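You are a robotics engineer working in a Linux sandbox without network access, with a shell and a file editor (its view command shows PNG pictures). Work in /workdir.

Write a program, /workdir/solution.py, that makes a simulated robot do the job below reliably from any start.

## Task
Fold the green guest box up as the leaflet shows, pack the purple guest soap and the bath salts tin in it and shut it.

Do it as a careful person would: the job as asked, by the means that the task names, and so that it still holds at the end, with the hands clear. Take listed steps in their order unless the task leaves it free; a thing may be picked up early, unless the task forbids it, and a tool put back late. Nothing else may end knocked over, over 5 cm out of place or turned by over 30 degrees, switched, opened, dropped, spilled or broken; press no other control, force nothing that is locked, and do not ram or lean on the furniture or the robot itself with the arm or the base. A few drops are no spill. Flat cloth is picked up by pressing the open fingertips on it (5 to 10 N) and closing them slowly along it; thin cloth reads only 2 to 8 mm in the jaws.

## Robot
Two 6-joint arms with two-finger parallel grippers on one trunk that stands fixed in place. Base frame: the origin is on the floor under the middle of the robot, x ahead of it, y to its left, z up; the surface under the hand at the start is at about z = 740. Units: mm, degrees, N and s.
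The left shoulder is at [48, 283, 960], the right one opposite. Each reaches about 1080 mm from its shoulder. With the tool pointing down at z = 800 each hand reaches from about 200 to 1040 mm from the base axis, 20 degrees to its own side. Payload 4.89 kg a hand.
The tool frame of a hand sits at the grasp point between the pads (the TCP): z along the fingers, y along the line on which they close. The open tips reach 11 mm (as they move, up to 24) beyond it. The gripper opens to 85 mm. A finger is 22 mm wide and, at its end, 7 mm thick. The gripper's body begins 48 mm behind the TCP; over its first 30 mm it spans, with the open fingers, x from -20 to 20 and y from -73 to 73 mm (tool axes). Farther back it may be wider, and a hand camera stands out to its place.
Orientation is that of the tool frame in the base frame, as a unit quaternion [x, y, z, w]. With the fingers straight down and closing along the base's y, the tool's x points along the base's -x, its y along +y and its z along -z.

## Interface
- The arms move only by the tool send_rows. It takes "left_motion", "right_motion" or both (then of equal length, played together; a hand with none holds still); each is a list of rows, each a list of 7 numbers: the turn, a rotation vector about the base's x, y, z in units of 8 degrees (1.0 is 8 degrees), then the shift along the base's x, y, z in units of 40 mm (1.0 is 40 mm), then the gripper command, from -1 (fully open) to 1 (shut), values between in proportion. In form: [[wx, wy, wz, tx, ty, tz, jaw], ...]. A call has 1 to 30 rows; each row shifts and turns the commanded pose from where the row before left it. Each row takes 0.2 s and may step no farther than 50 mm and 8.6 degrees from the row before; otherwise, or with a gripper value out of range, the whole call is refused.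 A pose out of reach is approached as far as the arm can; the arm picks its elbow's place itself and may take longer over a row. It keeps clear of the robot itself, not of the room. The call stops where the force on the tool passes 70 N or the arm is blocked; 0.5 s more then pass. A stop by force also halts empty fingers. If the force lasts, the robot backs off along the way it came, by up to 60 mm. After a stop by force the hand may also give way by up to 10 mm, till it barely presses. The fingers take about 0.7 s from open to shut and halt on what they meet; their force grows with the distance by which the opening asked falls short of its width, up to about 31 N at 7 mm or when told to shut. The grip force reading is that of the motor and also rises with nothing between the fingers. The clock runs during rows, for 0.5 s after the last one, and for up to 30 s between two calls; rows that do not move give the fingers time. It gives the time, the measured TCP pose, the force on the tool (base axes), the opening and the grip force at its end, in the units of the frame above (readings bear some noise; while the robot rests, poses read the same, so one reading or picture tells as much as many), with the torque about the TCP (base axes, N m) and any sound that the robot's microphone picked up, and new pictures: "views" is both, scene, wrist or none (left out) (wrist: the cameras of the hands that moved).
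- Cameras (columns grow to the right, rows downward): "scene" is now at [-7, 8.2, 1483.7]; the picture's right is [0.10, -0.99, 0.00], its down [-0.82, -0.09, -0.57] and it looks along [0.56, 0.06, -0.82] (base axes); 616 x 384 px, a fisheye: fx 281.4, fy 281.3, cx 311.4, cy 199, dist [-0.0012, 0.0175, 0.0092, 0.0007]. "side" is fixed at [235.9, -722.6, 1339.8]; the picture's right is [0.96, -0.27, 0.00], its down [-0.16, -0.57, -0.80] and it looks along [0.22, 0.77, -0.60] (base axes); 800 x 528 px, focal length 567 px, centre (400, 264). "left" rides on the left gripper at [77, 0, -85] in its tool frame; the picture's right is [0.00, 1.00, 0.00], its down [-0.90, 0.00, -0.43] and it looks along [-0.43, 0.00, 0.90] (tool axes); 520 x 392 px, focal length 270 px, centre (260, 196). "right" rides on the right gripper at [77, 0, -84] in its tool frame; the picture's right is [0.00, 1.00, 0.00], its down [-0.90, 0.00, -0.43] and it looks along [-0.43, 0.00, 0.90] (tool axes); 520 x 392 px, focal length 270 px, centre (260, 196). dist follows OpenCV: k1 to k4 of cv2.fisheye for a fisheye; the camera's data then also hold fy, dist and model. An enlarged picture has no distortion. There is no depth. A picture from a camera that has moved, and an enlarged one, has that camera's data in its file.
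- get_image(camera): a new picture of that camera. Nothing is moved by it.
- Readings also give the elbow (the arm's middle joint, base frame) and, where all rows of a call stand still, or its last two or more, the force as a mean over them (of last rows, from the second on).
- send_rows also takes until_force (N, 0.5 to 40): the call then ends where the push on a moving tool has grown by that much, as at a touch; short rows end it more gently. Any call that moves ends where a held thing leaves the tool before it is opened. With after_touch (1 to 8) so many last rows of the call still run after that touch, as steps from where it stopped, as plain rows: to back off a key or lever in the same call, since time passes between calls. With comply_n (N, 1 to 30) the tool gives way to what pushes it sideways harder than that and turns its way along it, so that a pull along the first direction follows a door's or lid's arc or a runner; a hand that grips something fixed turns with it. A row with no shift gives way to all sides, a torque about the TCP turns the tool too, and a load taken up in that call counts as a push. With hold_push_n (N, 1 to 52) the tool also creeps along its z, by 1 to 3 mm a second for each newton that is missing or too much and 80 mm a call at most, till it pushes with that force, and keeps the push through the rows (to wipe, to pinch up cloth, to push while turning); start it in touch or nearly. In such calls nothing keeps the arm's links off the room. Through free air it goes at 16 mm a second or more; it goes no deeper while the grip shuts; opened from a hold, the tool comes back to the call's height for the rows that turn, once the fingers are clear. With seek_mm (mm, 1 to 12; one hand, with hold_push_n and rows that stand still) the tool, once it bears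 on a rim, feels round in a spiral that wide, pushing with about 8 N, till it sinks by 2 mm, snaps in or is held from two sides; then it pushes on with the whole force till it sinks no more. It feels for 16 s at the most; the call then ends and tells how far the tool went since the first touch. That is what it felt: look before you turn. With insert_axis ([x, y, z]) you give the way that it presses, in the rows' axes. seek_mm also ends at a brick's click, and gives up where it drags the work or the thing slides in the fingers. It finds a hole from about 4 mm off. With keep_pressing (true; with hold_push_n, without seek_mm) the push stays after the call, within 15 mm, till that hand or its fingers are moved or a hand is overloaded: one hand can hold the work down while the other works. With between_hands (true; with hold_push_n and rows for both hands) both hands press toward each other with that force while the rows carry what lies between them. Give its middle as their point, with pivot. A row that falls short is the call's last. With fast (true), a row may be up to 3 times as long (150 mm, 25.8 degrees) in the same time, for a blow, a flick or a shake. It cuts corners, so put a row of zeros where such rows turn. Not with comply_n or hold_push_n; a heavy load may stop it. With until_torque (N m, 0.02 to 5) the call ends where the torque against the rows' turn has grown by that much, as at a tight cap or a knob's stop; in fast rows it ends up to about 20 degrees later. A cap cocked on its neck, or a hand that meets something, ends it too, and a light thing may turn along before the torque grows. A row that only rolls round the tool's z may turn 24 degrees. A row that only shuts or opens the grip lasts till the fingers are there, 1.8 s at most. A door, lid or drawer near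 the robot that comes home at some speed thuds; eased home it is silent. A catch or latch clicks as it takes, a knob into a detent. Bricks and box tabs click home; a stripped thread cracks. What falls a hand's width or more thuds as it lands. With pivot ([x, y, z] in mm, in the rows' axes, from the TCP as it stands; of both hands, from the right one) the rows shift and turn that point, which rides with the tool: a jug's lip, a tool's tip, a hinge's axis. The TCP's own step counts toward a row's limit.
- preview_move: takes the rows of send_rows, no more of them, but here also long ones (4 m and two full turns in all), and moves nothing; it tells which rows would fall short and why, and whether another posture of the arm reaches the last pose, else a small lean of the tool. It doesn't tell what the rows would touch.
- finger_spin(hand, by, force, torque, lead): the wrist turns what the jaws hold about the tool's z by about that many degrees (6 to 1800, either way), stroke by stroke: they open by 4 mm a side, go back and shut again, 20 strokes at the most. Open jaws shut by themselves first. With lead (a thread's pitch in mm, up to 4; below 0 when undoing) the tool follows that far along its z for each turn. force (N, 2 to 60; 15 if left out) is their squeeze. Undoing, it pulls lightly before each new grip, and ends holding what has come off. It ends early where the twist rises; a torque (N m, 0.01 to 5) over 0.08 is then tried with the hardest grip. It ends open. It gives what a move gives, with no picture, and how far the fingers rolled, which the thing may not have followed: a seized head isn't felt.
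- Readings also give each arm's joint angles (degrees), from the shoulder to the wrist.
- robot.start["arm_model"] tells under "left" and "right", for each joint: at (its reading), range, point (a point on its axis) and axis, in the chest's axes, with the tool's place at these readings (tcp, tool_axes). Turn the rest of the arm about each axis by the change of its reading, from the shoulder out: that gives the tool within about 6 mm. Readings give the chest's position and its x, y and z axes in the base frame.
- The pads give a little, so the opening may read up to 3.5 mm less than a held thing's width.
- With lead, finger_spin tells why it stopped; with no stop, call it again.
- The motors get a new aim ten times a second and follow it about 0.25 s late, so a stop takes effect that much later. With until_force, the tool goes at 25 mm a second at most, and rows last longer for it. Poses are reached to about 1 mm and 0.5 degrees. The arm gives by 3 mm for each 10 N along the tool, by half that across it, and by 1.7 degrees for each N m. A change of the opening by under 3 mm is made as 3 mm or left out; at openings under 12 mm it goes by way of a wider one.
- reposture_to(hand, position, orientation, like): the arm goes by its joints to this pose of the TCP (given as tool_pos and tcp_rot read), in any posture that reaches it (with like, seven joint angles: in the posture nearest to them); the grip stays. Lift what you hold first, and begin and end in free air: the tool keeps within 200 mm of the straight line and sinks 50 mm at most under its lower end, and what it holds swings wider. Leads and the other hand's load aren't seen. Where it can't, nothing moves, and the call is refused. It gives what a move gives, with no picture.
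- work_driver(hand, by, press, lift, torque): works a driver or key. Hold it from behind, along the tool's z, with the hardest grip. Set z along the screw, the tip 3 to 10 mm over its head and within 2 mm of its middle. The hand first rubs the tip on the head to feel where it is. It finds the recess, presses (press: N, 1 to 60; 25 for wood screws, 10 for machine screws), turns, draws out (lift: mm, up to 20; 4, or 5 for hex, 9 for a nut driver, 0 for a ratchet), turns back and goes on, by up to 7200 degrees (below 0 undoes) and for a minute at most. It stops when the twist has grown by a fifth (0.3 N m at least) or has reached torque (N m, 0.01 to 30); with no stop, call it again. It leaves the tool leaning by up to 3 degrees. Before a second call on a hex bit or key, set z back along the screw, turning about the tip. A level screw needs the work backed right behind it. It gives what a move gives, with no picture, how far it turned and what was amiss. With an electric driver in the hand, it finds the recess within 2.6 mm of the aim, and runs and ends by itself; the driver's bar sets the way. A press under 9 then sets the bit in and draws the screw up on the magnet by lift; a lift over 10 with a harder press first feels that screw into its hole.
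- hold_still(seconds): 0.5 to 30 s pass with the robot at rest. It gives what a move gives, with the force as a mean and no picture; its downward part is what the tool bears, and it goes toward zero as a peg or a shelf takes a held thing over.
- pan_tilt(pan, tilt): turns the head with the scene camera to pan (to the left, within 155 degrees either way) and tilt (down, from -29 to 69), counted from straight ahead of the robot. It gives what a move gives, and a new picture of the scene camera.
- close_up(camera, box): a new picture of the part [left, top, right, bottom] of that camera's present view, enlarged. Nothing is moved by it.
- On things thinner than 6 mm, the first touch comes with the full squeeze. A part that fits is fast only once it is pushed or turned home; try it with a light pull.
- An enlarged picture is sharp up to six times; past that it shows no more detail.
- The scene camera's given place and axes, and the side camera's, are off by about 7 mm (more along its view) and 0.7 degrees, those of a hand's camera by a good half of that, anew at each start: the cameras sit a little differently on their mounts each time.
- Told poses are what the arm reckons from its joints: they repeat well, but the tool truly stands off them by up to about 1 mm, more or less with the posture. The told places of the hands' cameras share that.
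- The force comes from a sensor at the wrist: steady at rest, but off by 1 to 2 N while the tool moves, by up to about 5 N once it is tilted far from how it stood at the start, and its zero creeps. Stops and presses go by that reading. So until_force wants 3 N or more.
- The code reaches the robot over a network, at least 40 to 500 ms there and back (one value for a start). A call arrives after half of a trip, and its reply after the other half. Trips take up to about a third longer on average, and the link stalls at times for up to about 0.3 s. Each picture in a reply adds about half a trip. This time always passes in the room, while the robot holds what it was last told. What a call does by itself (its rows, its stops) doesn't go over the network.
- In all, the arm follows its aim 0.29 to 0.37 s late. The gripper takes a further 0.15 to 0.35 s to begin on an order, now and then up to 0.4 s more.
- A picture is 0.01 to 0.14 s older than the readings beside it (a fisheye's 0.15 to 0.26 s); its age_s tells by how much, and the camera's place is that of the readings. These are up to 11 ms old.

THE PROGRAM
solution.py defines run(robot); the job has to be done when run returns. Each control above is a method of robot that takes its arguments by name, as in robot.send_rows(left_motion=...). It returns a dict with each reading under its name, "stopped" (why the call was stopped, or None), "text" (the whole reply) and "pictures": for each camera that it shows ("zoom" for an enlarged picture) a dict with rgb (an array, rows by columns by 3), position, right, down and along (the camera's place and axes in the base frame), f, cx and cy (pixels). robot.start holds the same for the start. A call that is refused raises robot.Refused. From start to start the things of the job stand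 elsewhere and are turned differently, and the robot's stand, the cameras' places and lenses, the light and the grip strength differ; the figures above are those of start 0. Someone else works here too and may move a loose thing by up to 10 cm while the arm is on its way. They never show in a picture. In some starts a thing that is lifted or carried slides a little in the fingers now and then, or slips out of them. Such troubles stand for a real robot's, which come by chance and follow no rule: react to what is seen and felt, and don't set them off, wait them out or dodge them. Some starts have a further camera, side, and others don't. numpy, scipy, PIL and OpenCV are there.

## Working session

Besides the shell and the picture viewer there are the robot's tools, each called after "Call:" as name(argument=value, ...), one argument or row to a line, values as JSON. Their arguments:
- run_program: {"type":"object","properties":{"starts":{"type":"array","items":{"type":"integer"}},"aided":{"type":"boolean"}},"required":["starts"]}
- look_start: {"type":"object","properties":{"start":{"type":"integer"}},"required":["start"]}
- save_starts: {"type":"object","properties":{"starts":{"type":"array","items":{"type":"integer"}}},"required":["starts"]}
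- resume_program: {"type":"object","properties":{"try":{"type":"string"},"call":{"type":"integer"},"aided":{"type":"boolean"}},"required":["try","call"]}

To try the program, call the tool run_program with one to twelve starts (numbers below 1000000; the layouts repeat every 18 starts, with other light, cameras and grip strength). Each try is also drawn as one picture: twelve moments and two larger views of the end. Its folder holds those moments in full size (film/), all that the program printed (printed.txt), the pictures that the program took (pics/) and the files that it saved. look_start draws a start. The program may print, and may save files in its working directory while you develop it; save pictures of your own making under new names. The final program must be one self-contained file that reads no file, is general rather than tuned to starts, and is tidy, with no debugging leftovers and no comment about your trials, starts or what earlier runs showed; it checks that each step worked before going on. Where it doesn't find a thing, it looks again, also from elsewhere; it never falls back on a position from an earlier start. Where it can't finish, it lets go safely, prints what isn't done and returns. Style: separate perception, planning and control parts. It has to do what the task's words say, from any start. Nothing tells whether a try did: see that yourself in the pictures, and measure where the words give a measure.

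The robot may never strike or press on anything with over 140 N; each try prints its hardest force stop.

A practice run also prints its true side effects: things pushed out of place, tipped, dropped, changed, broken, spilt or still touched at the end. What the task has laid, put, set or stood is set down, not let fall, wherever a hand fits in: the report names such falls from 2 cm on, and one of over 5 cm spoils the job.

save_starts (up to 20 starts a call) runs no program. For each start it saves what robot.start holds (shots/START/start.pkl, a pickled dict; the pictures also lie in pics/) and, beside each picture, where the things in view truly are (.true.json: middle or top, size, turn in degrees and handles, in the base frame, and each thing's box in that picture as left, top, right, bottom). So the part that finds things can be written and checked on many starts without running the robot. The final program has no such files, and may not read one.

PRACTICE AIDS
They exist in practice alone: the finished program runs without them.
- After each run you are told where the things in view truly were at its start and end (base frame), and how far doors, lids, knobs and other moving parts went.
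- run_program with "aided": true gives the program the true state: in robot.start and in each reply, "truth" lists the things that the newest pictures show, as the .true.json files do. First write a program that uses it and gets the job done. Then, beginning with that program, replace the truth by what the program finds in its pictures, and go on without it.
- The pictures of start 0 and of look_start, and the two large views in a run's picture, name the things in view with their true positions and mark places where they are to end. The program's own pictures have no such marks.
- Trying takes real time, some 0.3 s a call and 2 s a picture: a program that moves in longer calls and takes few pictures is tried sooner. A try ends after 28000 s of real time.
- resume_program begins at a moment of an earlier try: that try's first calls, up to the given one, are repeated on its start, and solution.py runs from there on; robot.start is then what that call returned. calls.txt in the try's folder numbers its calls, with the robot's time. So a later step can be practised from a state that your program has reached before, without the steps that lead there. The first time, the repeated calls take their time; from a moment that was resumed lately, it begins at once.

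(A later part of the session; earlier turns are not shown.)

```bash
cd /workdir && cat dev/steps2.py dev/dry.py dev/kin.py dev/e10.py dev/e11.py dev/e12.py dev/e13.py dev/e9.py dev/show.sh dev/mk.sh dev/tv.py; cat dev/poses.json
```

```text
def wings(b):
    hold(b, 'left', 0, -133, lean=25, w=32)
    fold(b, (-77.4, -190), -U, 48.3, -U, -V, 182); locate(b)
    fold(b, (77.4, -190), U, 48.3, -U, -V, 182, wait=15); locate(b)
    fold(b, (0, -233), -V, 46.3, -V, U, 182); locate(b)
    move(b, 'right', [W(b, (0, -300, 110), hand(-V))]); unhold(b, 'left'); locate(b); shot(b, 0, -100, 420)
def pack(b, name, u, width):
    t = b.truth[name]; c = b.B.inv(A(*t['centre']))
    a = t['yaw'] - np.degrees(b.B.R.as_rotvec()[2]) if width < 48 else 0; a = (a + 90) % 180 - 90
    R = rz(a) * hand(-U); top = c[2] + t['size'][2] / 2
    P = lambda z, w: W(b, (c[0], c[1], z), R, w)
    move(b, 'left', [hover(b, 'left'), P(110, width + 20), P(top + 10, width + 20), P(top - 10, width + 14)])
    p = P(top - 11, width)
    b.go(left=[(p[0], None, width - 4)] + STILL * 3, tag='grip')
    Q = lambda z: (W(b, (u, -6, z), hand(-U), width)[0], b.B.R * hand(-U), width - 4)
    b.go(left=[(p[0] + 20 * Z,), (p[0] + 65 * Z,), Q(78), Q(30), Q(1.5 + t['size'][2] - 11 + 1)], tag='carry', carrying=True)
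    b.go(left=[(None, None, width + 6)] + STILL * 2 + [(b.p['left'] + 20 * Z,), (b.p['left'] + 90 * Z,)], tag='release')
    locate(b)
def lid(b, uh=46, ur=-48):
    R = hand(V, 22, V)
    move(b, 'left', [hover(b, 'left'), W(b, (uh, 66, 100), R, 32)] + [W(b, (uh, 66, 54.2 + k), R, 32) for k in (10, 3, -1, -4, -8)], 'hold')
    H0 = A(0, -62, .75)
    def G(t, w, back=0):
        R0 = hand(-V, 40, -V); Q = rx(-t)
        return W(b, H0 + Q.apply(A(-80, -176, 24) - H0 - R0.apply([0, 0, back])), Q * R0, w)
    move(b, 'right', [hover(b, 'right'), G(0, 30, 110), G(0, 30, 50)])
    b.go(right=[G(0, 30), G(0, 0)] + STILL * 4, tag='wing grip')
    b.go(right=[G(t, 0) for t in range(6, 73, 6)] + [G(t, 0) for t in range(66, 29, -6)], tag='raise', carrying=True)
    b.go(right=[G(30, 30)] + STILL * 3 + [G(30, 30, 90)], tag='let go')
    locate(b)
    def K(p, lean, w=85, back=0):
        """rear finger's tip at p"""
        R = hand(-U, lean, -V)
        return W(b, A(ur, *p) + w / 2 * A(0, cosd(lean), sind(lean)) + back * A(0, -sind(lean), cosd(lean)), R, w)
    C = lambda t, r: A(-62, .75) + r * A(-cosd(t), sind(t)) - .75 * A(sind(t), cosd(t))
    p = C(26, 171) - 24 * A(cosd(35), sind(35)) + 24 * A(sind(35), -cosd(35))
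    move(b, 'right', [K(p, 35, back=120), K(p, 35, back=60)])
    b.go(right=[K(p, 35)], tag='straddle'); locate(b); shot(b, 0, -100, 420)
    b.go(right=[K(C(20, 158), 37), K(C(30, 154), 40), K(C(40, 150), 42), K(C(50, 144), 42), K(C(60, 137), 42), K(C(70, 130), 42), K(C(80, 123), 41), K(C(90, 117), 40)] + STILL, tag='upright')
    locate(b)
    def Ld(psi, l, lean, w):
        return K(A(-61, 54.85) + l * A(cosd(psi), sind(psi)) + .75 * A(-sind(psi), cosd(psi)), lean, w)
    for path in ([Ld(83, 63, 38, 85), Ld(76, 63, 35, 85), Ld(69, 63, 32, 80)], [Ld(63, 64, 29, 72), Ld(58, 64, 27, 62), Ld(54, 64, 24, 51)] + STILL, [Ld(48, 64, 18, 51), Ld(42, 64, 12, 51)],
                 [Ld(36, 64, 6, 51), Ld(30, 64, 0, 51), Ld(24, 64, 0, 51), Ld(19, 64, 0, 52)]):
        b.go(right=path + STILL, tag='over'); locate(b); shot(b, 0, -20, 300)
    b.go(right=[Ld(17, 66, 0, 70)] + STILL * 2 + [Ld(14, 70, 0, 68)], tag='open'); locate(b)
    p = b.p['left']
    move(b, 'left', [(p + 6 * Z, None, 36), (p + 16 * Z,), W(b, (uh, 110, 90), R, 36)]); park(b, 'left')
    b.go(right=[Ld(10, 78, 0, 60), Ld(6, 86, 0, 52), Ld(3, 94, 0, 44), Ld(1, 98, 0, 40)] + STILL, tag='down'); locate(b); shot(b, 0, 0, 300)
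    p = b.p['right']
    for z in (3, 7, 11, 15):
        r = b.go(right=[(p - z * Z,)] + STILL, tag=f'press {z}'); b.pic('scene'); b.angles()
        if 'click' in r['text']: break
    b.go(right=[(p, None, 44)] + [(p + k * Z,) for k in (5, 10, 20, 40, 80)]); park(b, 'right'); locate(b); shot(b, 0, 0, 300)
def flap(b, over=100):
    E = Edge(b, (0, -233), -V, 46.3, -V, U); raise_edge(b, 'right', E)
    b.go(right=[E.arc(42, 2.5, 7), E.arc(52, 1.5, 9), E.arc(64, .5, 11)] + [E.arc(t, 0, 12) for t in np.linspace(76, over, 4)] + STILL, tag='over')
    b.pic('scene'); b.angles('over')
    b.go(right=[E.arc(85, 0, 12), E.arc(60, 0, 14), E(46, 24), E(50, 70)])
d2 = lambda t: A(-cosd(t), sind(t))
o2 = lambda t: A(-sind(t), -cosd(t))
def ridge(t, L): return A(-62, .75) + 54.1 * d2(t) + 116.9 * d2(t + L)
def lid2(b, uh=48, ur=-50, a0=52, amax=108, part=0):
    R = hand(V, 30, V); d, o = d2, o2
    def K(p, lean, w, back=0):
        return W(b, A(ur, *(p + w / 2 * A(cosd(lean), sind(lean)) + back * d(90 - lean))), hand(-U, lean, -V), w)
    def G(t, a, w, back=0, L=0):
        lean = 90 - t - L - a
        return W(b, A(ur, *(ridge(t, L) + (22 + back) * d(t + L + a))), hand(-U, lean, -V), w)
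    Ld = lambda t, L, x, lean, w=85: K(ridge(t, L) - x * d(t + L) + .75 * o(t + L), lean, w)
    if part == 0:
        move(b, 'left', [hover(b, 'left'), W(b, (uh, 65, 100), R, 32)] + [W(b, (uh, 65, 53.7 + k), R, 32) for k in (10, 3, -1, -4, -8)], 'hold')
        move(b, 'right', [hover(b, 'right'), G(0, a0, 36, 90), G(0, a0, 36, 35)])
        b.go(right=[G(0, a0, 36), G(0, a0, 0)] + STILL * 4, tag='flap grip')
        b.go(right=[G(t, a0 - t / 4, 0) for t in range(5, 91, 6)] + [G(t, a0 - t / 4, 0) for t in range(82, 27, -6)], tag='raise', carrying=True)
        b.go(right=[G(28, 45, 40), G(28, 45, 85)] + STILL * 2 + [Ld(19, 0, -30, 32), Ld(17, 0, -12, 42), Ld(17, 0, 4, 50), Ld(18, 0, 14, 54)] + STILL, tag='straddle')
    b.go(right=[Ld(26, 0, 14, 54), Ld(34, 0, 15, 54), Ld(42, 0, 17, 52), Ld(52, 0, 20, 49), Ld(62, 0, 23, 46), Ld(72, 0, 26, 44), Ld(82, 0, 29, 42), Ld(88, 5, 32, 42),
                Ld(91, 12, 33, 42), Ld(91, 20, 34, 42), Ld(91, 28, 34, 40), Ld(91, 36, 34, 37), Ld(91, 43, 34, 33)] + STILL, tag='wings in')
    locate(b); shot(b, 0, -20, 300)
    def Vg(t, psi, a, r=29, w=57):
        th = 180 - psi; c = ridge(t, th - t); q = c + r * d(th + a) + .75 * o(th + a)
        lean = psi - np.degrees(np.arcsin((c + .75 * o(th) - q) @ o(th) / w))
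        return K(q - w * A(cosd(lean), sind(lean)), lean, w)
    for path in ([Ld(91, 43, 34, 32, 74), Ld(91, 43, 34, 32, 64), Vg(90, 45, 46), Vg(89, 44, 60), Vg(87, 42, 74), Vg(86, 40, 85), Vg(85.5, 37, 95), Vg(85.5, 33, 102), Vg(85.5, 29, 105)], [Vg(85.5, 25, 105, 28), Vg(85.5, 21, 105, 26), Vg(85.5, 17, 102, 22)]):
        b.go(right=path + STILL, tag='flap in'); locate(b); shot(b, 0, -20, 300)
        if abs(F(b, 'right')).max() > 10: return
    b.go(right=[Ld(86, 78, 52, -2, 68), Ld(86, 79, 52, 0, 78), Ld(86, 80, 52, 0, 85)] + STILL, tag='open'); locate(b)
    b.go(right=[Ld(88, L, 50, 0) for L in (82, 86, 89, 92, 94)] + STILL, tag='down'); locate(b); shot(b, 0, 0, 300)
    p = b.p['right']
    b.go(right=[(p - 3 * Z,)] + STILL * 10, tag='press'); locate(b)
    b.go(right=[(p + k * Z,) for k in (0, 3, 6, 10, 20, 40, 80)]); locate(b)
    p = b.p['left']
    move(b, 'left', [(p + 6 * Z, None, 36), (p + 16 * Z,), W(b, (uh, 110, 90), R, 36)]); locate(b); shot(b, 0, 0, 300)
    b.r.hold_still(seconds=5); locate(b)
"""dry run of solution.py with a kinematic mock: joint limits, arm-arm and leaflet clearance"""
import sys,json,glob,pickle,numpy as np,os
sys.path.insert(0,'/workdir/dev'); import kin
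from scipy.spatial.transform import Rotation as Rot
class Mock:
    def __init__(s,n):
        s.start=pickle.load(open(f'/workdir/shots/{n}/start.pkl','rb')); th={}
        for f in glob.glob(f'/workdir/shots/{n}/pics/*.true.json'):
            for t in json.load(open(f))['things']: th[t['name']]=t
        s.start['truth']=list(th.values()); s.st=dict(s.start); s.st['text']=''; s.st['stopped']=None; s.arm={h:kin.Arm(h) for h in('left','right')}
        s.p={h:np.array(s.start[h+'_tool_pos']) for h in s.arm}; s.R={h:Rot.from_quat(s.start[h+'_tcp_rot']) for h in s.arm}
        s.q={h:np.array(s.start[h+'_joint angles'])[kin.IDX] for h in s.arm}; s.w={h:85 for h in s.arm}; s.n=0; s.rep=[]; s.t=0
        L=th['guest box leaflet']; a=np.radians(L['yaw']+90); s.ld=np.array([np.cos(a),np.sin(a),0]); s.lc=np.array([*L['centre'][:2],740])-96.5*s.ld
    def leaf(s,caps):
        best=(1e9,'')
        for n,(a,b,r) in caps.items():
            for p in (a,(a+b)/2,b):
                d=p-s.lc; x=d@s.ld; y=abs(d@np.cross([0,0,1],s.ld)); t=np.clip((x*185+d[2]*265)/(185**2+265**2),0,1)
                best=min(best,(np.linalg.norm([x-185*t,d[2]-265*t,max(0,y-210)])-r,n))
        return best
    def send_rows(s,left_motion=None,right_motion=None,**kw):
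        s.n+=1; M={h:m for h,m in(('left',left_motion),('right',right_motion)) if m}; N=len(next(iter(M.values()))); s.t+=N*.2+.9
        for i in range(N):
            for h,m in M.items():
                r=np.array(m[i]); s.p[h]=s.p[h]+40*r[3:6]; s.R[h]=Rot.from_rotvec(np.radians(8*r[:3]))*s.R[h]; s.w[h]=85*(1-r[6])/2
                s.q[h],e=s.arm[h].ik(s.p[h],s.R[h],s.q[h]); lim=s.arm[h].lim; mg=np.minimum(s.q[h]-lim[:,0],lim[:,1]-s.q[h]); mg[4]=min(mg[4],abs(s.q[h][4]))
                s.rep.append(('joint',mg.min() if e<1 else -99,s.n,f'{h} j{mg.argmin()}'))
            C={h:s.arm[h].capsules(s.q[h],s.w[h]) for h in s.arm}
            d,nm=kin.clearance(C['left'],C['right']); s.rep.append(('arms',d,s.n,nm))
            for h in M:
                d,nm=s.leaf(C[h]); s.rep.append(('leaflet',d,s.n,h+' '+nm))
                s.rep.append(('table',)+min((min(a[2],b[2])-r-740,s.n,h+' '+n) for n,(a,b,r) in C[h].items() if n[0]!='f' and n!='link2'))
        for h in s.arm:
            s.st.update({h+'_tool_pos':list(s.p[h]),h+'_tcp_rot':list(s.R[h].as_quat()),h+'_gripper_width':round(s.w[h],1),h+'_contact_force':[0,0,0]})
        s.st['clock']=round(s.t,1); return s.st
    def get_image(s,camera): s.n+=1; return s.st
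    def close_up(s,**k): s.n+=1; return {**s.st,'pictures':{'zoom':None}}
    def hold_still(s,**k): s.n+=1; return s.st
if __name__=='__main__':
    import runpy; os.makedirs('/tmp/dry',exist_ok=True); os.chdir('/tmp/dry')
    for n in ([int(a) for a in sys.argv[1:]] or range(18)):
        if os.path.exists('log.txt'): os.remove('log.txt')
        m=Mock(n); g={}; exec(open('/workdir/solution.py').read(),g); g['DRY']=True; g['run'](m)
        print(n,f't={m.t:.0f}',*[f'{k} {r[1]:.0f} #{r[2]} {r[3]};' for k in('joint','arms','leaflet','table') for r in [min(x for x in m.rep if x[0]==k)]])
        if os.environ.get('V'):
            for k,lim in(('arms',25),('joint',8),('leaflet',30),('table',15)):
                calls=sorted({x[2] for x in m.rep if x[0]==k and x[1]<lim})
                if calls: print('  ',k,*[f'#{c}:{r[1]:.0f}({r[3]})' for c in calls for r in [min(x for x in m.rep if x[0]==k and x[2]==c)]])
import pickle, numpy as np
from scipy.spatial.transform import Rotation as Rot
AM = pickle.load(open('/workdir/shots/0/start.pkl','rb'))['arm_model']
IDX=[0,1,3,4,5,6]
def rod(a,t):
    K=np.array([[0,-a[2],a[1]],[a[2],0,-a[0]],[-a[1],a[0],0]]); return np.eye(3)+np.sin(t)*K+(1-np.cos(t))*K@K
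class Arm:
    def __init__(s,h):
        m=AM[h]; s.q0=np.array(m['at'])[IDX]; s.lim=np.array(m['range'])[IDX]
        s.pt=np.array(m['point'])[IDX]+[0,0,960]; s.ax=np.array(m['axis'])[IDX]; s.ax/=np.linalg.norm(s.ax,axis=1)[:,None]
        s.tcp=np.array(m['tcp'])+[0,0,960]; s.R0=Rot.from_matrix(np.array(m['tool_axes']).T).as_matrix()
    def fk(s,q):
        R=np.eye(3); t=np.zeros(3); P=[];X=[]
        for p,a,d in zip(s.pt,s.ax,np.radians(q-s.q0)):
            P.append(R@p+t); X.append(R@a); Q=rod(a,d); t=t+R@(p-Q@p); R=R@Q
        return R@s.tcp+t,R@s.R0,np.array(P),np.array(X)
    def ik(s,p,R,q):
        q=q.copy(); R=R.as_matrix()
        for it in range(40):
            c,C,P,X=s.fk(q); e=np.r_[p-c,200*Rot.from_matrix(R@C.T).as_rotvec()]
            if np.linalg.norm(e)<0.2: break
            J=np.vstack([np.cross(X,c-P).T,200*X.T]); d=np.degrees(np.linalg.solve(J.T@J+1e0*np.eye(6),J.T@e)); q+=d*min(1,15/np.abs(d).max())
        return q,np.linalg.norm(e)
    def capsules(s,q,w=0):
        c,C,P,X=s.fk(q); n=X[1]; T=lambda *v: c+C@np.array(v,float)
        e0=P[2]-n*np.dot(P[2]-P[1],n); fa=P[3]-n*np.dot(P[3]-P[2],n)
        out={'upper':(P[1],e0,55),'elbow':(e0,P[2],58),'fore':(P[2],fa,42),'w1':(P[3]+unit(P[3]-P[4])*45,P[4],42),'w2':(P[4],T(0,0,-242),42),'w3':(T(0,0,-275),T(0,0,-95),42),
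          'cam':(T(80,-20,-92),T(80,20,-92),20),'link':(T(0,-45,-62),T(0,45,-62),21),'link2':(T(0,-w/2-13,-25),T(0,w/2+13,-25),20)}
        for sg in(-1,1): out['f%d'%sg]=(T(0,sg*(w/2+4),-20),T(0,sg*(w/2+4),13 if w<50 else 3),11)
        return out
def unit(v): return v/np.linalg.norm(v)
def segd(a,b,c,d):
    u=b-a;v=d-c;w=a-c;A=u@u;Bv=u@v;C=v@v;D=u@w;E=v@w;den=A*C-Bv*Bv
    s=np.clip((Bv*E-C*D)/den,0,1) if den>1e-9 else 0.
    t=np.clip((Bv*s+E)/max(C,1e-9),0,1); s=np.clip((Bv*t-D)/max(A,1e-9),0,1)
    return np.linalg.norm(w+s*u-t*v)
def clearance(L,R):
    return min((segd(a[0],a[1],b[0],b[1])-a[2]-b[2],n+'/'+m) for n,a in L.items() for m,b in R.items())
if __name__=='__main__':
    for h,p,qq in(('left',[450.5,330.1,999.4],[0,1,0,0]),('right',[599.7,-369.6,772.9],[0.793,0.609,0,0])):
        a=Arm(h); print(a.ik(np.array(p),Rot.from_quat(qq),a.q0))
def run(robot):
    b=Bot(robot)
    b.B=Frame(*POSES[3]); locate(b)
    b.p['right']=b.p['right']-4*Z; b.w['right']=49; b.w['left']=7.5
    b.go(right=STILL)
    seat(b)
    unhold(b,'right'); park(b,'right'); locate(b); shot(b)
def run(robot):
    b=Bot(robot)
    b.B=Frame(*POSES[3]); locate(b)
    DIAG.extend(['right lid wing']*2); wings(b)
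    pack(b,'purple guest soap',-29,46); pack(b,'bath salts tin',39,50)
    lid(b)
def run(robot):
    b=Bot(robot); QUIET.update(['front wall','inner wall','wall top','left back ear','right back ear','right front ear','left front ear'])
    b.B=Frame(*POSES[3]); locate(b)
    flap(b)
    unhold(b,'left'); b.sync('left'); locate(b)
    lid2(b)
def run(robot):
    b=Bot(robot); QUIET.update(['front wall','inner wall','wall top','left back ear','right back ear','right front ear','left front ear'])
    b.B=Frame(*POSES[3]); locate(b)
    lid2(b, part=1)
def run(robot):
    b=Bot(robot); P = lambda *a: front_pose(b, *a)
    b.B=Frame(*POSES[3]); locate(b)
    b.p['right']=b.p['right']-10*Z; b.w['right']=24
    b.go(left=[P(25, 45, 42, 0, 0), P(10, 30, 42, 0, 0), P(4,20,42,0,0)])
    unhold(b,'right',80); draw_sides(b); locate(b)
    b.go(left=[P(10, 35, 42, 0, 0), P(17, 44, 42, 0, 0), P(25, 52, 42, 0, 0), P(35, 52, 40, 0, 0), P(45, 52, 38, 0, 0)], tag='raise1')
    locate(b)
    roll(b); seat(b)
    unhold(b,'right'); park(b,'right'); locate(b); shot(b)
#!/bin/sh
# show.sh nruns cols scale : last runs' logs + montage of zooms
cd /workdir; RS=$(ls -d runs/* | tail -${1:-1}); date; P=""
for R in $RS; do echo $R; cut -c1-${W:-220} $R/log.txt | tail -n +${FROM:-1}; tail -n 6 $R/printed.txt; P="$P $(ls $R/pics/*zoom.png 2>/dev/null)"; done
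python3 dev/mont.py dev/a.png ${2:-4} ${3:-0.5} $P
#!/bin/sh
cd /workdir; cat dev/lib.py "$@" > solution.py; python3 -m py_compile solution.py
import json,glob,pickle,time,numpy as np
for f in sorted(glob.glob('/workdir/src/[123]_*.py')): exec(open(f).read())
np.set_printoptions(precision=1,suppress=True,linewidth=200)
P=json.load(open('/workdir/dev/poses.json'))
for n in range(18):
    st=pickle.load(open(f'/workdir/shots/{n}/start.pkl','rb')); th={}
    for f in glob.glob(f'/workdir/shots/{n}/pics/*.true.json'):
        for t in json.load(open(f))['things']: th[t['name']]=t
    t0=time.time(); v=View(st['pictures']['scene']); box=BoxState(Frame(420,-80,0))
    F=rough_frame(v,box,300,range(-180,180,4)); box.frame=F; t1=time.time()
    G=fit_frame([v],box,F); off=(G[0] if G else F).place-P[n]
    tr=find_tray(v); lf=find_leaflet(v,F); L=th['guest box leaflet']; T=th.get('red soap tray')
    s=f'{n} t{t1-t0:.1f} rough{F.place-P[n]} fine{off if G else None}'
    if T and tr: s+=f' tray{tr.frame.place[:2]-T["centre"][:2]-off[:2]} {(tr.frame.place[2]-T["yaw"]+45)%90-45:.0f} {tr.half*2}'
    if lf: s+=f' leaf{lf.frame.place-[*L["centre"][:2],L["yaw"]+90]-[*off[:2],0]}'
    w=View(st['pictures']['left'])
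    for it,k in((SOAP,'purple guest soap'),(TIN,'bath salts tin')):
        if k in th:
            c=np.array(th[k]['centre']); px=w.project(c); vis=30<px[0]<490 and 30<px[1]<360; f=find_item(w,it,c+[30,-20,0],5)
            if f or vis: s+=f' {it.name}'+(f'{f.place[:2]-c[:2]}'+(f'{(f.place[2]-th[k]["yaw"]+90)%180-90:.0f}' if it is SOAP else '') if f else 'MISSED')
    print(s)
[[439.2964007297816, -79.23802679661216, -1.3460695693111164], [391.7044352014533, -129.51290050866152, 3.0511736039192523], [343.3266376069777, -28.495917841177018, -5.980814731725587], [393.7051531830248, -115.50591640471829, 26.876294851073773], [407.505344753959, -194.4455831784311, -27.0021763089224], [400.0192721035593, -186.44800276900853, 6.6379977258149045], [362.08443611865096, -219.1589732149369, 19.124415775698125], [439.8700647646444, -98.6979332737317, 1.25538818172414], [387.8031662491606, -210.06533351306464, -8.89433015787767], [400.88239942872565, -24.381513279585718, 8.11735879364239], [365.00311327146835, -28.414663200488718, -14.857628952590368], [429.5283419250236, -28.922839259310933, -26.68998408117938], [345.55993382869394, -150.61324902899847, -4.51131237061827], [401.34909983490047, -230.70349386245078, -6.9530395220159855], [391.4242418488069, -31.87556150449529, -1.2857683409209446], [400.07109540843, -29.92530965694326, 0.04031625939907631], [343.3852548549471, -212.01292705352643, 17.14098379987389], [412.5439345398973, -187.02739557420654, 13.75507400136658]]
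```

View /workdir/start0/pics/000_scene.png

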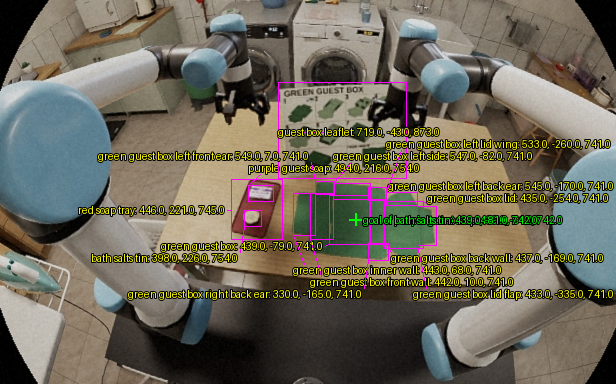

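```bash
cd /workdir && ls runs/027_start3 runs/027_start3/pics | head -40; cat runs/027_start3/log.txt | cut -c1-220; cat runs/021_start3/log.txt | cut -c1-220; cat shots/3/pics/000_scene.true.json | head -c 2500
```

```text
runs/027_start3:
calls.txt
film
film.png
log.txt
pics
printed.txt
solution.py

runs/027_start3/pics:
207_scene.json
207_scene.png
209_scene.json
209_scene.png
210_zoom.json
210_zoom.png
212_scene.json
212_scene.png
213_zoom.json
213_zoom.png
215_scene.json
215_scene.png
216_zoom.json
216_zoom.png
218_scene.json
218_scene.png
220_scene.json
220_scene.png
221_zoom.json
221_zoom.png
223_scene.json
223_scene.png
225_scene.json
225_scene.png
227_scene.json
227_scene.png
228_zoom.json
228_zoom.png
230_scene.json
230_scene.png
#1 LOC moved (-1.1 0.0) 0.4 BW=29 LLW=99 LS=91 LF=42 RLW=92 RS=90
#2 wings in t280 R(-49.0 31.5 138.6) e(0.9 0 0.4) F(0 -0 0) w85.1 
#3 LOC moved (0.0 0.0) 0.0 BW=90 LLW=99 LS=91 L=43 LF=42 RLW=92 RS=90
#5 flap in t284 R(-49.2 16.0 85.1) e(0.7 0.7 0.9) F(0 1 2) w57.6 
#6 LOC moved (0.0 0.0) 0.0 BW=85 LLW=99 LS=91 L=66 LF=101 RLW=91 RS=90
#8 flap in t286 R(-49.4 20.4 71.1) e(0.6 0.5 0.7) F(1 2 3) w58.1 
#9 LOC moved (0.0 0.0) 0.0 BW=86 LLW=98 LS=91 L=75 LF=101 RLW=91 RS=90
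#11 open t288 R(-49.3 39.3 71.4) e(0.7 -0.2 0.2) F(1 -1 1) w85.1 
#12 LOC moved (0.0 0.0) 0.0 BW=90 LLW=98 LS=91 L=75 LF=99 RLW=91 RS=90
#13 down t291 R(-49.3 45.0 53.5) e(0.7 -0.5 0.2) F(0 -0 1) w85.1 
#14 LOC moved (0.0 0.0) 0.0 BW=88 LLW=98 LS=91 L=94 LF=86 RLW=91 RS=90
#16 press t294 R(-49.5 45.0 52.1) e(0.5 -0.4 1.8) F(-0 -0 5) w85.1 
#17 LOC moved (0.0 0.0) 0.0 BW=88 LLW=98 LS=91 L=95 LF=85 RLW=91 RS=90
#19 LOC moved (0.0 0.0) 0.0 BW=88 LLW=98 LS=91 L=95 LF=85 RLW=91 RS=90
#21 LOC moved (0.0 0.0) 0.0 BW=88 LLW=98 LS=91 L=95 LF=85 RLW=91 RS=90
#23 LOC moved (0.0 0.0) 0.0 BW=88 LLW=98 LS=91 L=95 LF=85 RLW=91 RS=90
#1 LOC moved (1.2 -0.6) -0.4 FW=90 IW=128 LBE=88 LS=92 RBE=86 RS=92 WT=47
#3 tilt t152 L(-26.8 58.5 20.5) e(0 -0.3 0.8) F(1 2 5) w9.9 
#4 close t155 L(-26.7 60.1 19.6) e(0.0 -0.1 0) F(1 2 2) w6.4 
#5 closed ANG FW=90 IW=126 LBE=88 LS=92 RBE=86 RS=92 WT=54
#6 press 48 t156 L(-26.5 60.3 18.3) e(0.3 0.1 3.7) F(-0 5 15) w6.4 
#7 press ANG FW=90 IW=125 LBE=88 LS=92 RBE=86 RS=92 WT=55
#8 press 44 t158 L(-25.9 60.2 16.3) e(0.6 0.1 6.0) F(-2 7 24) w6.4 
#9 press ANG FW=90 IW=114 LBE=88 LS=92 RBE=86 RS=92 WT=66
#10 press 40 t159 L(-25.6 60.1 15.0) e(0.7 -0.1 8.9) F(-2 7 31) 2d w6.8 
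#11 press ANG FW=90 IW=106 LBE=88 LS=92 RBE=86 RS=92 WT=74
#12 press 36 t161 L(-25.1 59.9 13.5) e(1.1 -0.3 11.5) F(-3 12 39) 2d w6.4  heard: click, click
#13 press ANG FW=90 IW=92 LBE=88 LS=91 RBE=86 RS=91 WT=89
#15 open t164 L(-26.9 51.5 31.0) e(-0.2 0.4 0.2) F(1 3 2) w24.4 
#16 open ANG FW=90 IW=92 LBE=88 LS=91 RBE=87 RFE=90 RS=92 WT=88 ('TILT', 1)
#19 LOC moved (-1.9 0.3) 1.2 FW=90 IW=92 LBE=88 LS=91 RBE=87 RFE=90 RS=92 WT=88
#23 LOC moved (-0.3 0.2) 0.1 FW=90 IW=92 LBE=88 RBE=85 RFE=90 RS=91 WT=88
{"time_s": 0.0, "things": [{"name": "green guest box", "centre": [394.0, -115.0, 741.0], "size": [162.0, 124.0, 2.0], "yaw": -153.0, "tilt": 0, "foot_top_z": [740.0, 742.0], "box": [286, 210, 350, 269]}, {"name": "purple guest soap", "centre": [441.0, 224.0, 754.0], "size": [72.0, 46.0, 18.0], "yaw": 47.0, "tilt": 0, "foot_top_z": [745.0, 763.0], "box": [195, 228, 220, 252]}, {"name": "green guest box inside", "top": [394.0, -117.0, 742.0], "size": [136.0, 91.0], "yaw": -153.0}, {"name": "bath salts tin", "centre": [374.0, 293.0, 754.0], "size": [50.0, 50.0, 19.0], "yaw": 36.0, "tilt": 0, "foot_top_z": [745.0, 764.0], "box": [177, 253, 196, 271]}, {"name": "guest box leaflet", "centre": [745.0, -129.0, 873.0], "size": [420.0, 193.0, 265.0], "yaw": -95.0, "tilt": 0, "foot_top_z": [740.0, 1005.0], "box": [233, 88, 365, 181]}, {"name": "red soap tray", "centre": [407.0, 258.0, 745.0], "size": [115.0, 210.0, 11.0], "yaw": 44.0, "tilt": 0, "foot_top_z": [740.0, 751.0], "box": [163, 219, 233, 290]}, {"name": "green guest box left lid wing", "centre": [561.0, -230.0, 741.0], "handles": [[584.0, -234.0, 741.0]], "moves": "turns", "axis": [0.45, -0.89, 0.0], "pivot": [542.0, -237.0, 741.0], "now": 0.0, "shut_open": [90.0, 0.0], "box": [330, 181, 355, 203]}, {"name": "green guest box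 left back ear", "centre": [530.0, -146.0, 741.0], "handles": [[530.0, -171.0, 741.0]], "moves": "turns", "axis": [-0.89, -0.45, 0.0], "pivot": [517.0, -120.0, 741.0], "now": 0.0, "shut_open": [90.0, 0.0], "box": [306, 194, 330, 210]}, {"name": "green guest box left front ear", "centre": [450.0, 13.0, 741.0], "handles": [[430.0, 28.0, 741.0]], "moves": "turns", "axis": [0.89, 0.45, 0.0], "pivot": [464.0, -13.0, 741.0], "now": -0.0, "shut_open": [90.0, 0.0], "box": [263, 219, 285, 241]}, {"name": "green guest box lid", "centre": [473.0, -271.0, 741.0], "moves": "turns", "axis": [-0.89, -0.45, 0.0], "pivot": [446.0, -219.0, 741.0], "now": -0.0, "shut_open": [90.0, 0.0], "box": [330, 186, 387, 235]}, {"name": "green guest box lid flap", "centre": [509.0, -344.0, 741.0], "handles": [[517.0, -358.0, 741.0]], "moves": "turns", "axis": [-0.89, -0.45, 0.0], "pivot": [499.0, -323.0, 741.0], "now": -0.0, "shut_open": [90.0, 0.0], "box": [357, 183, 394, 215]}, {"name": "green guest box left side", "centre": [490.0, -67.0, 741.0], "moves": "turns", "axis": [0.45, -0.89, 0.0], "pivot": [466.0, -79.0, 741.0], "now": -0.0, "shut_open": [90.0, 0.0], "box": [278, 202, 316, 230]}, {"name": "green guest bo
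```

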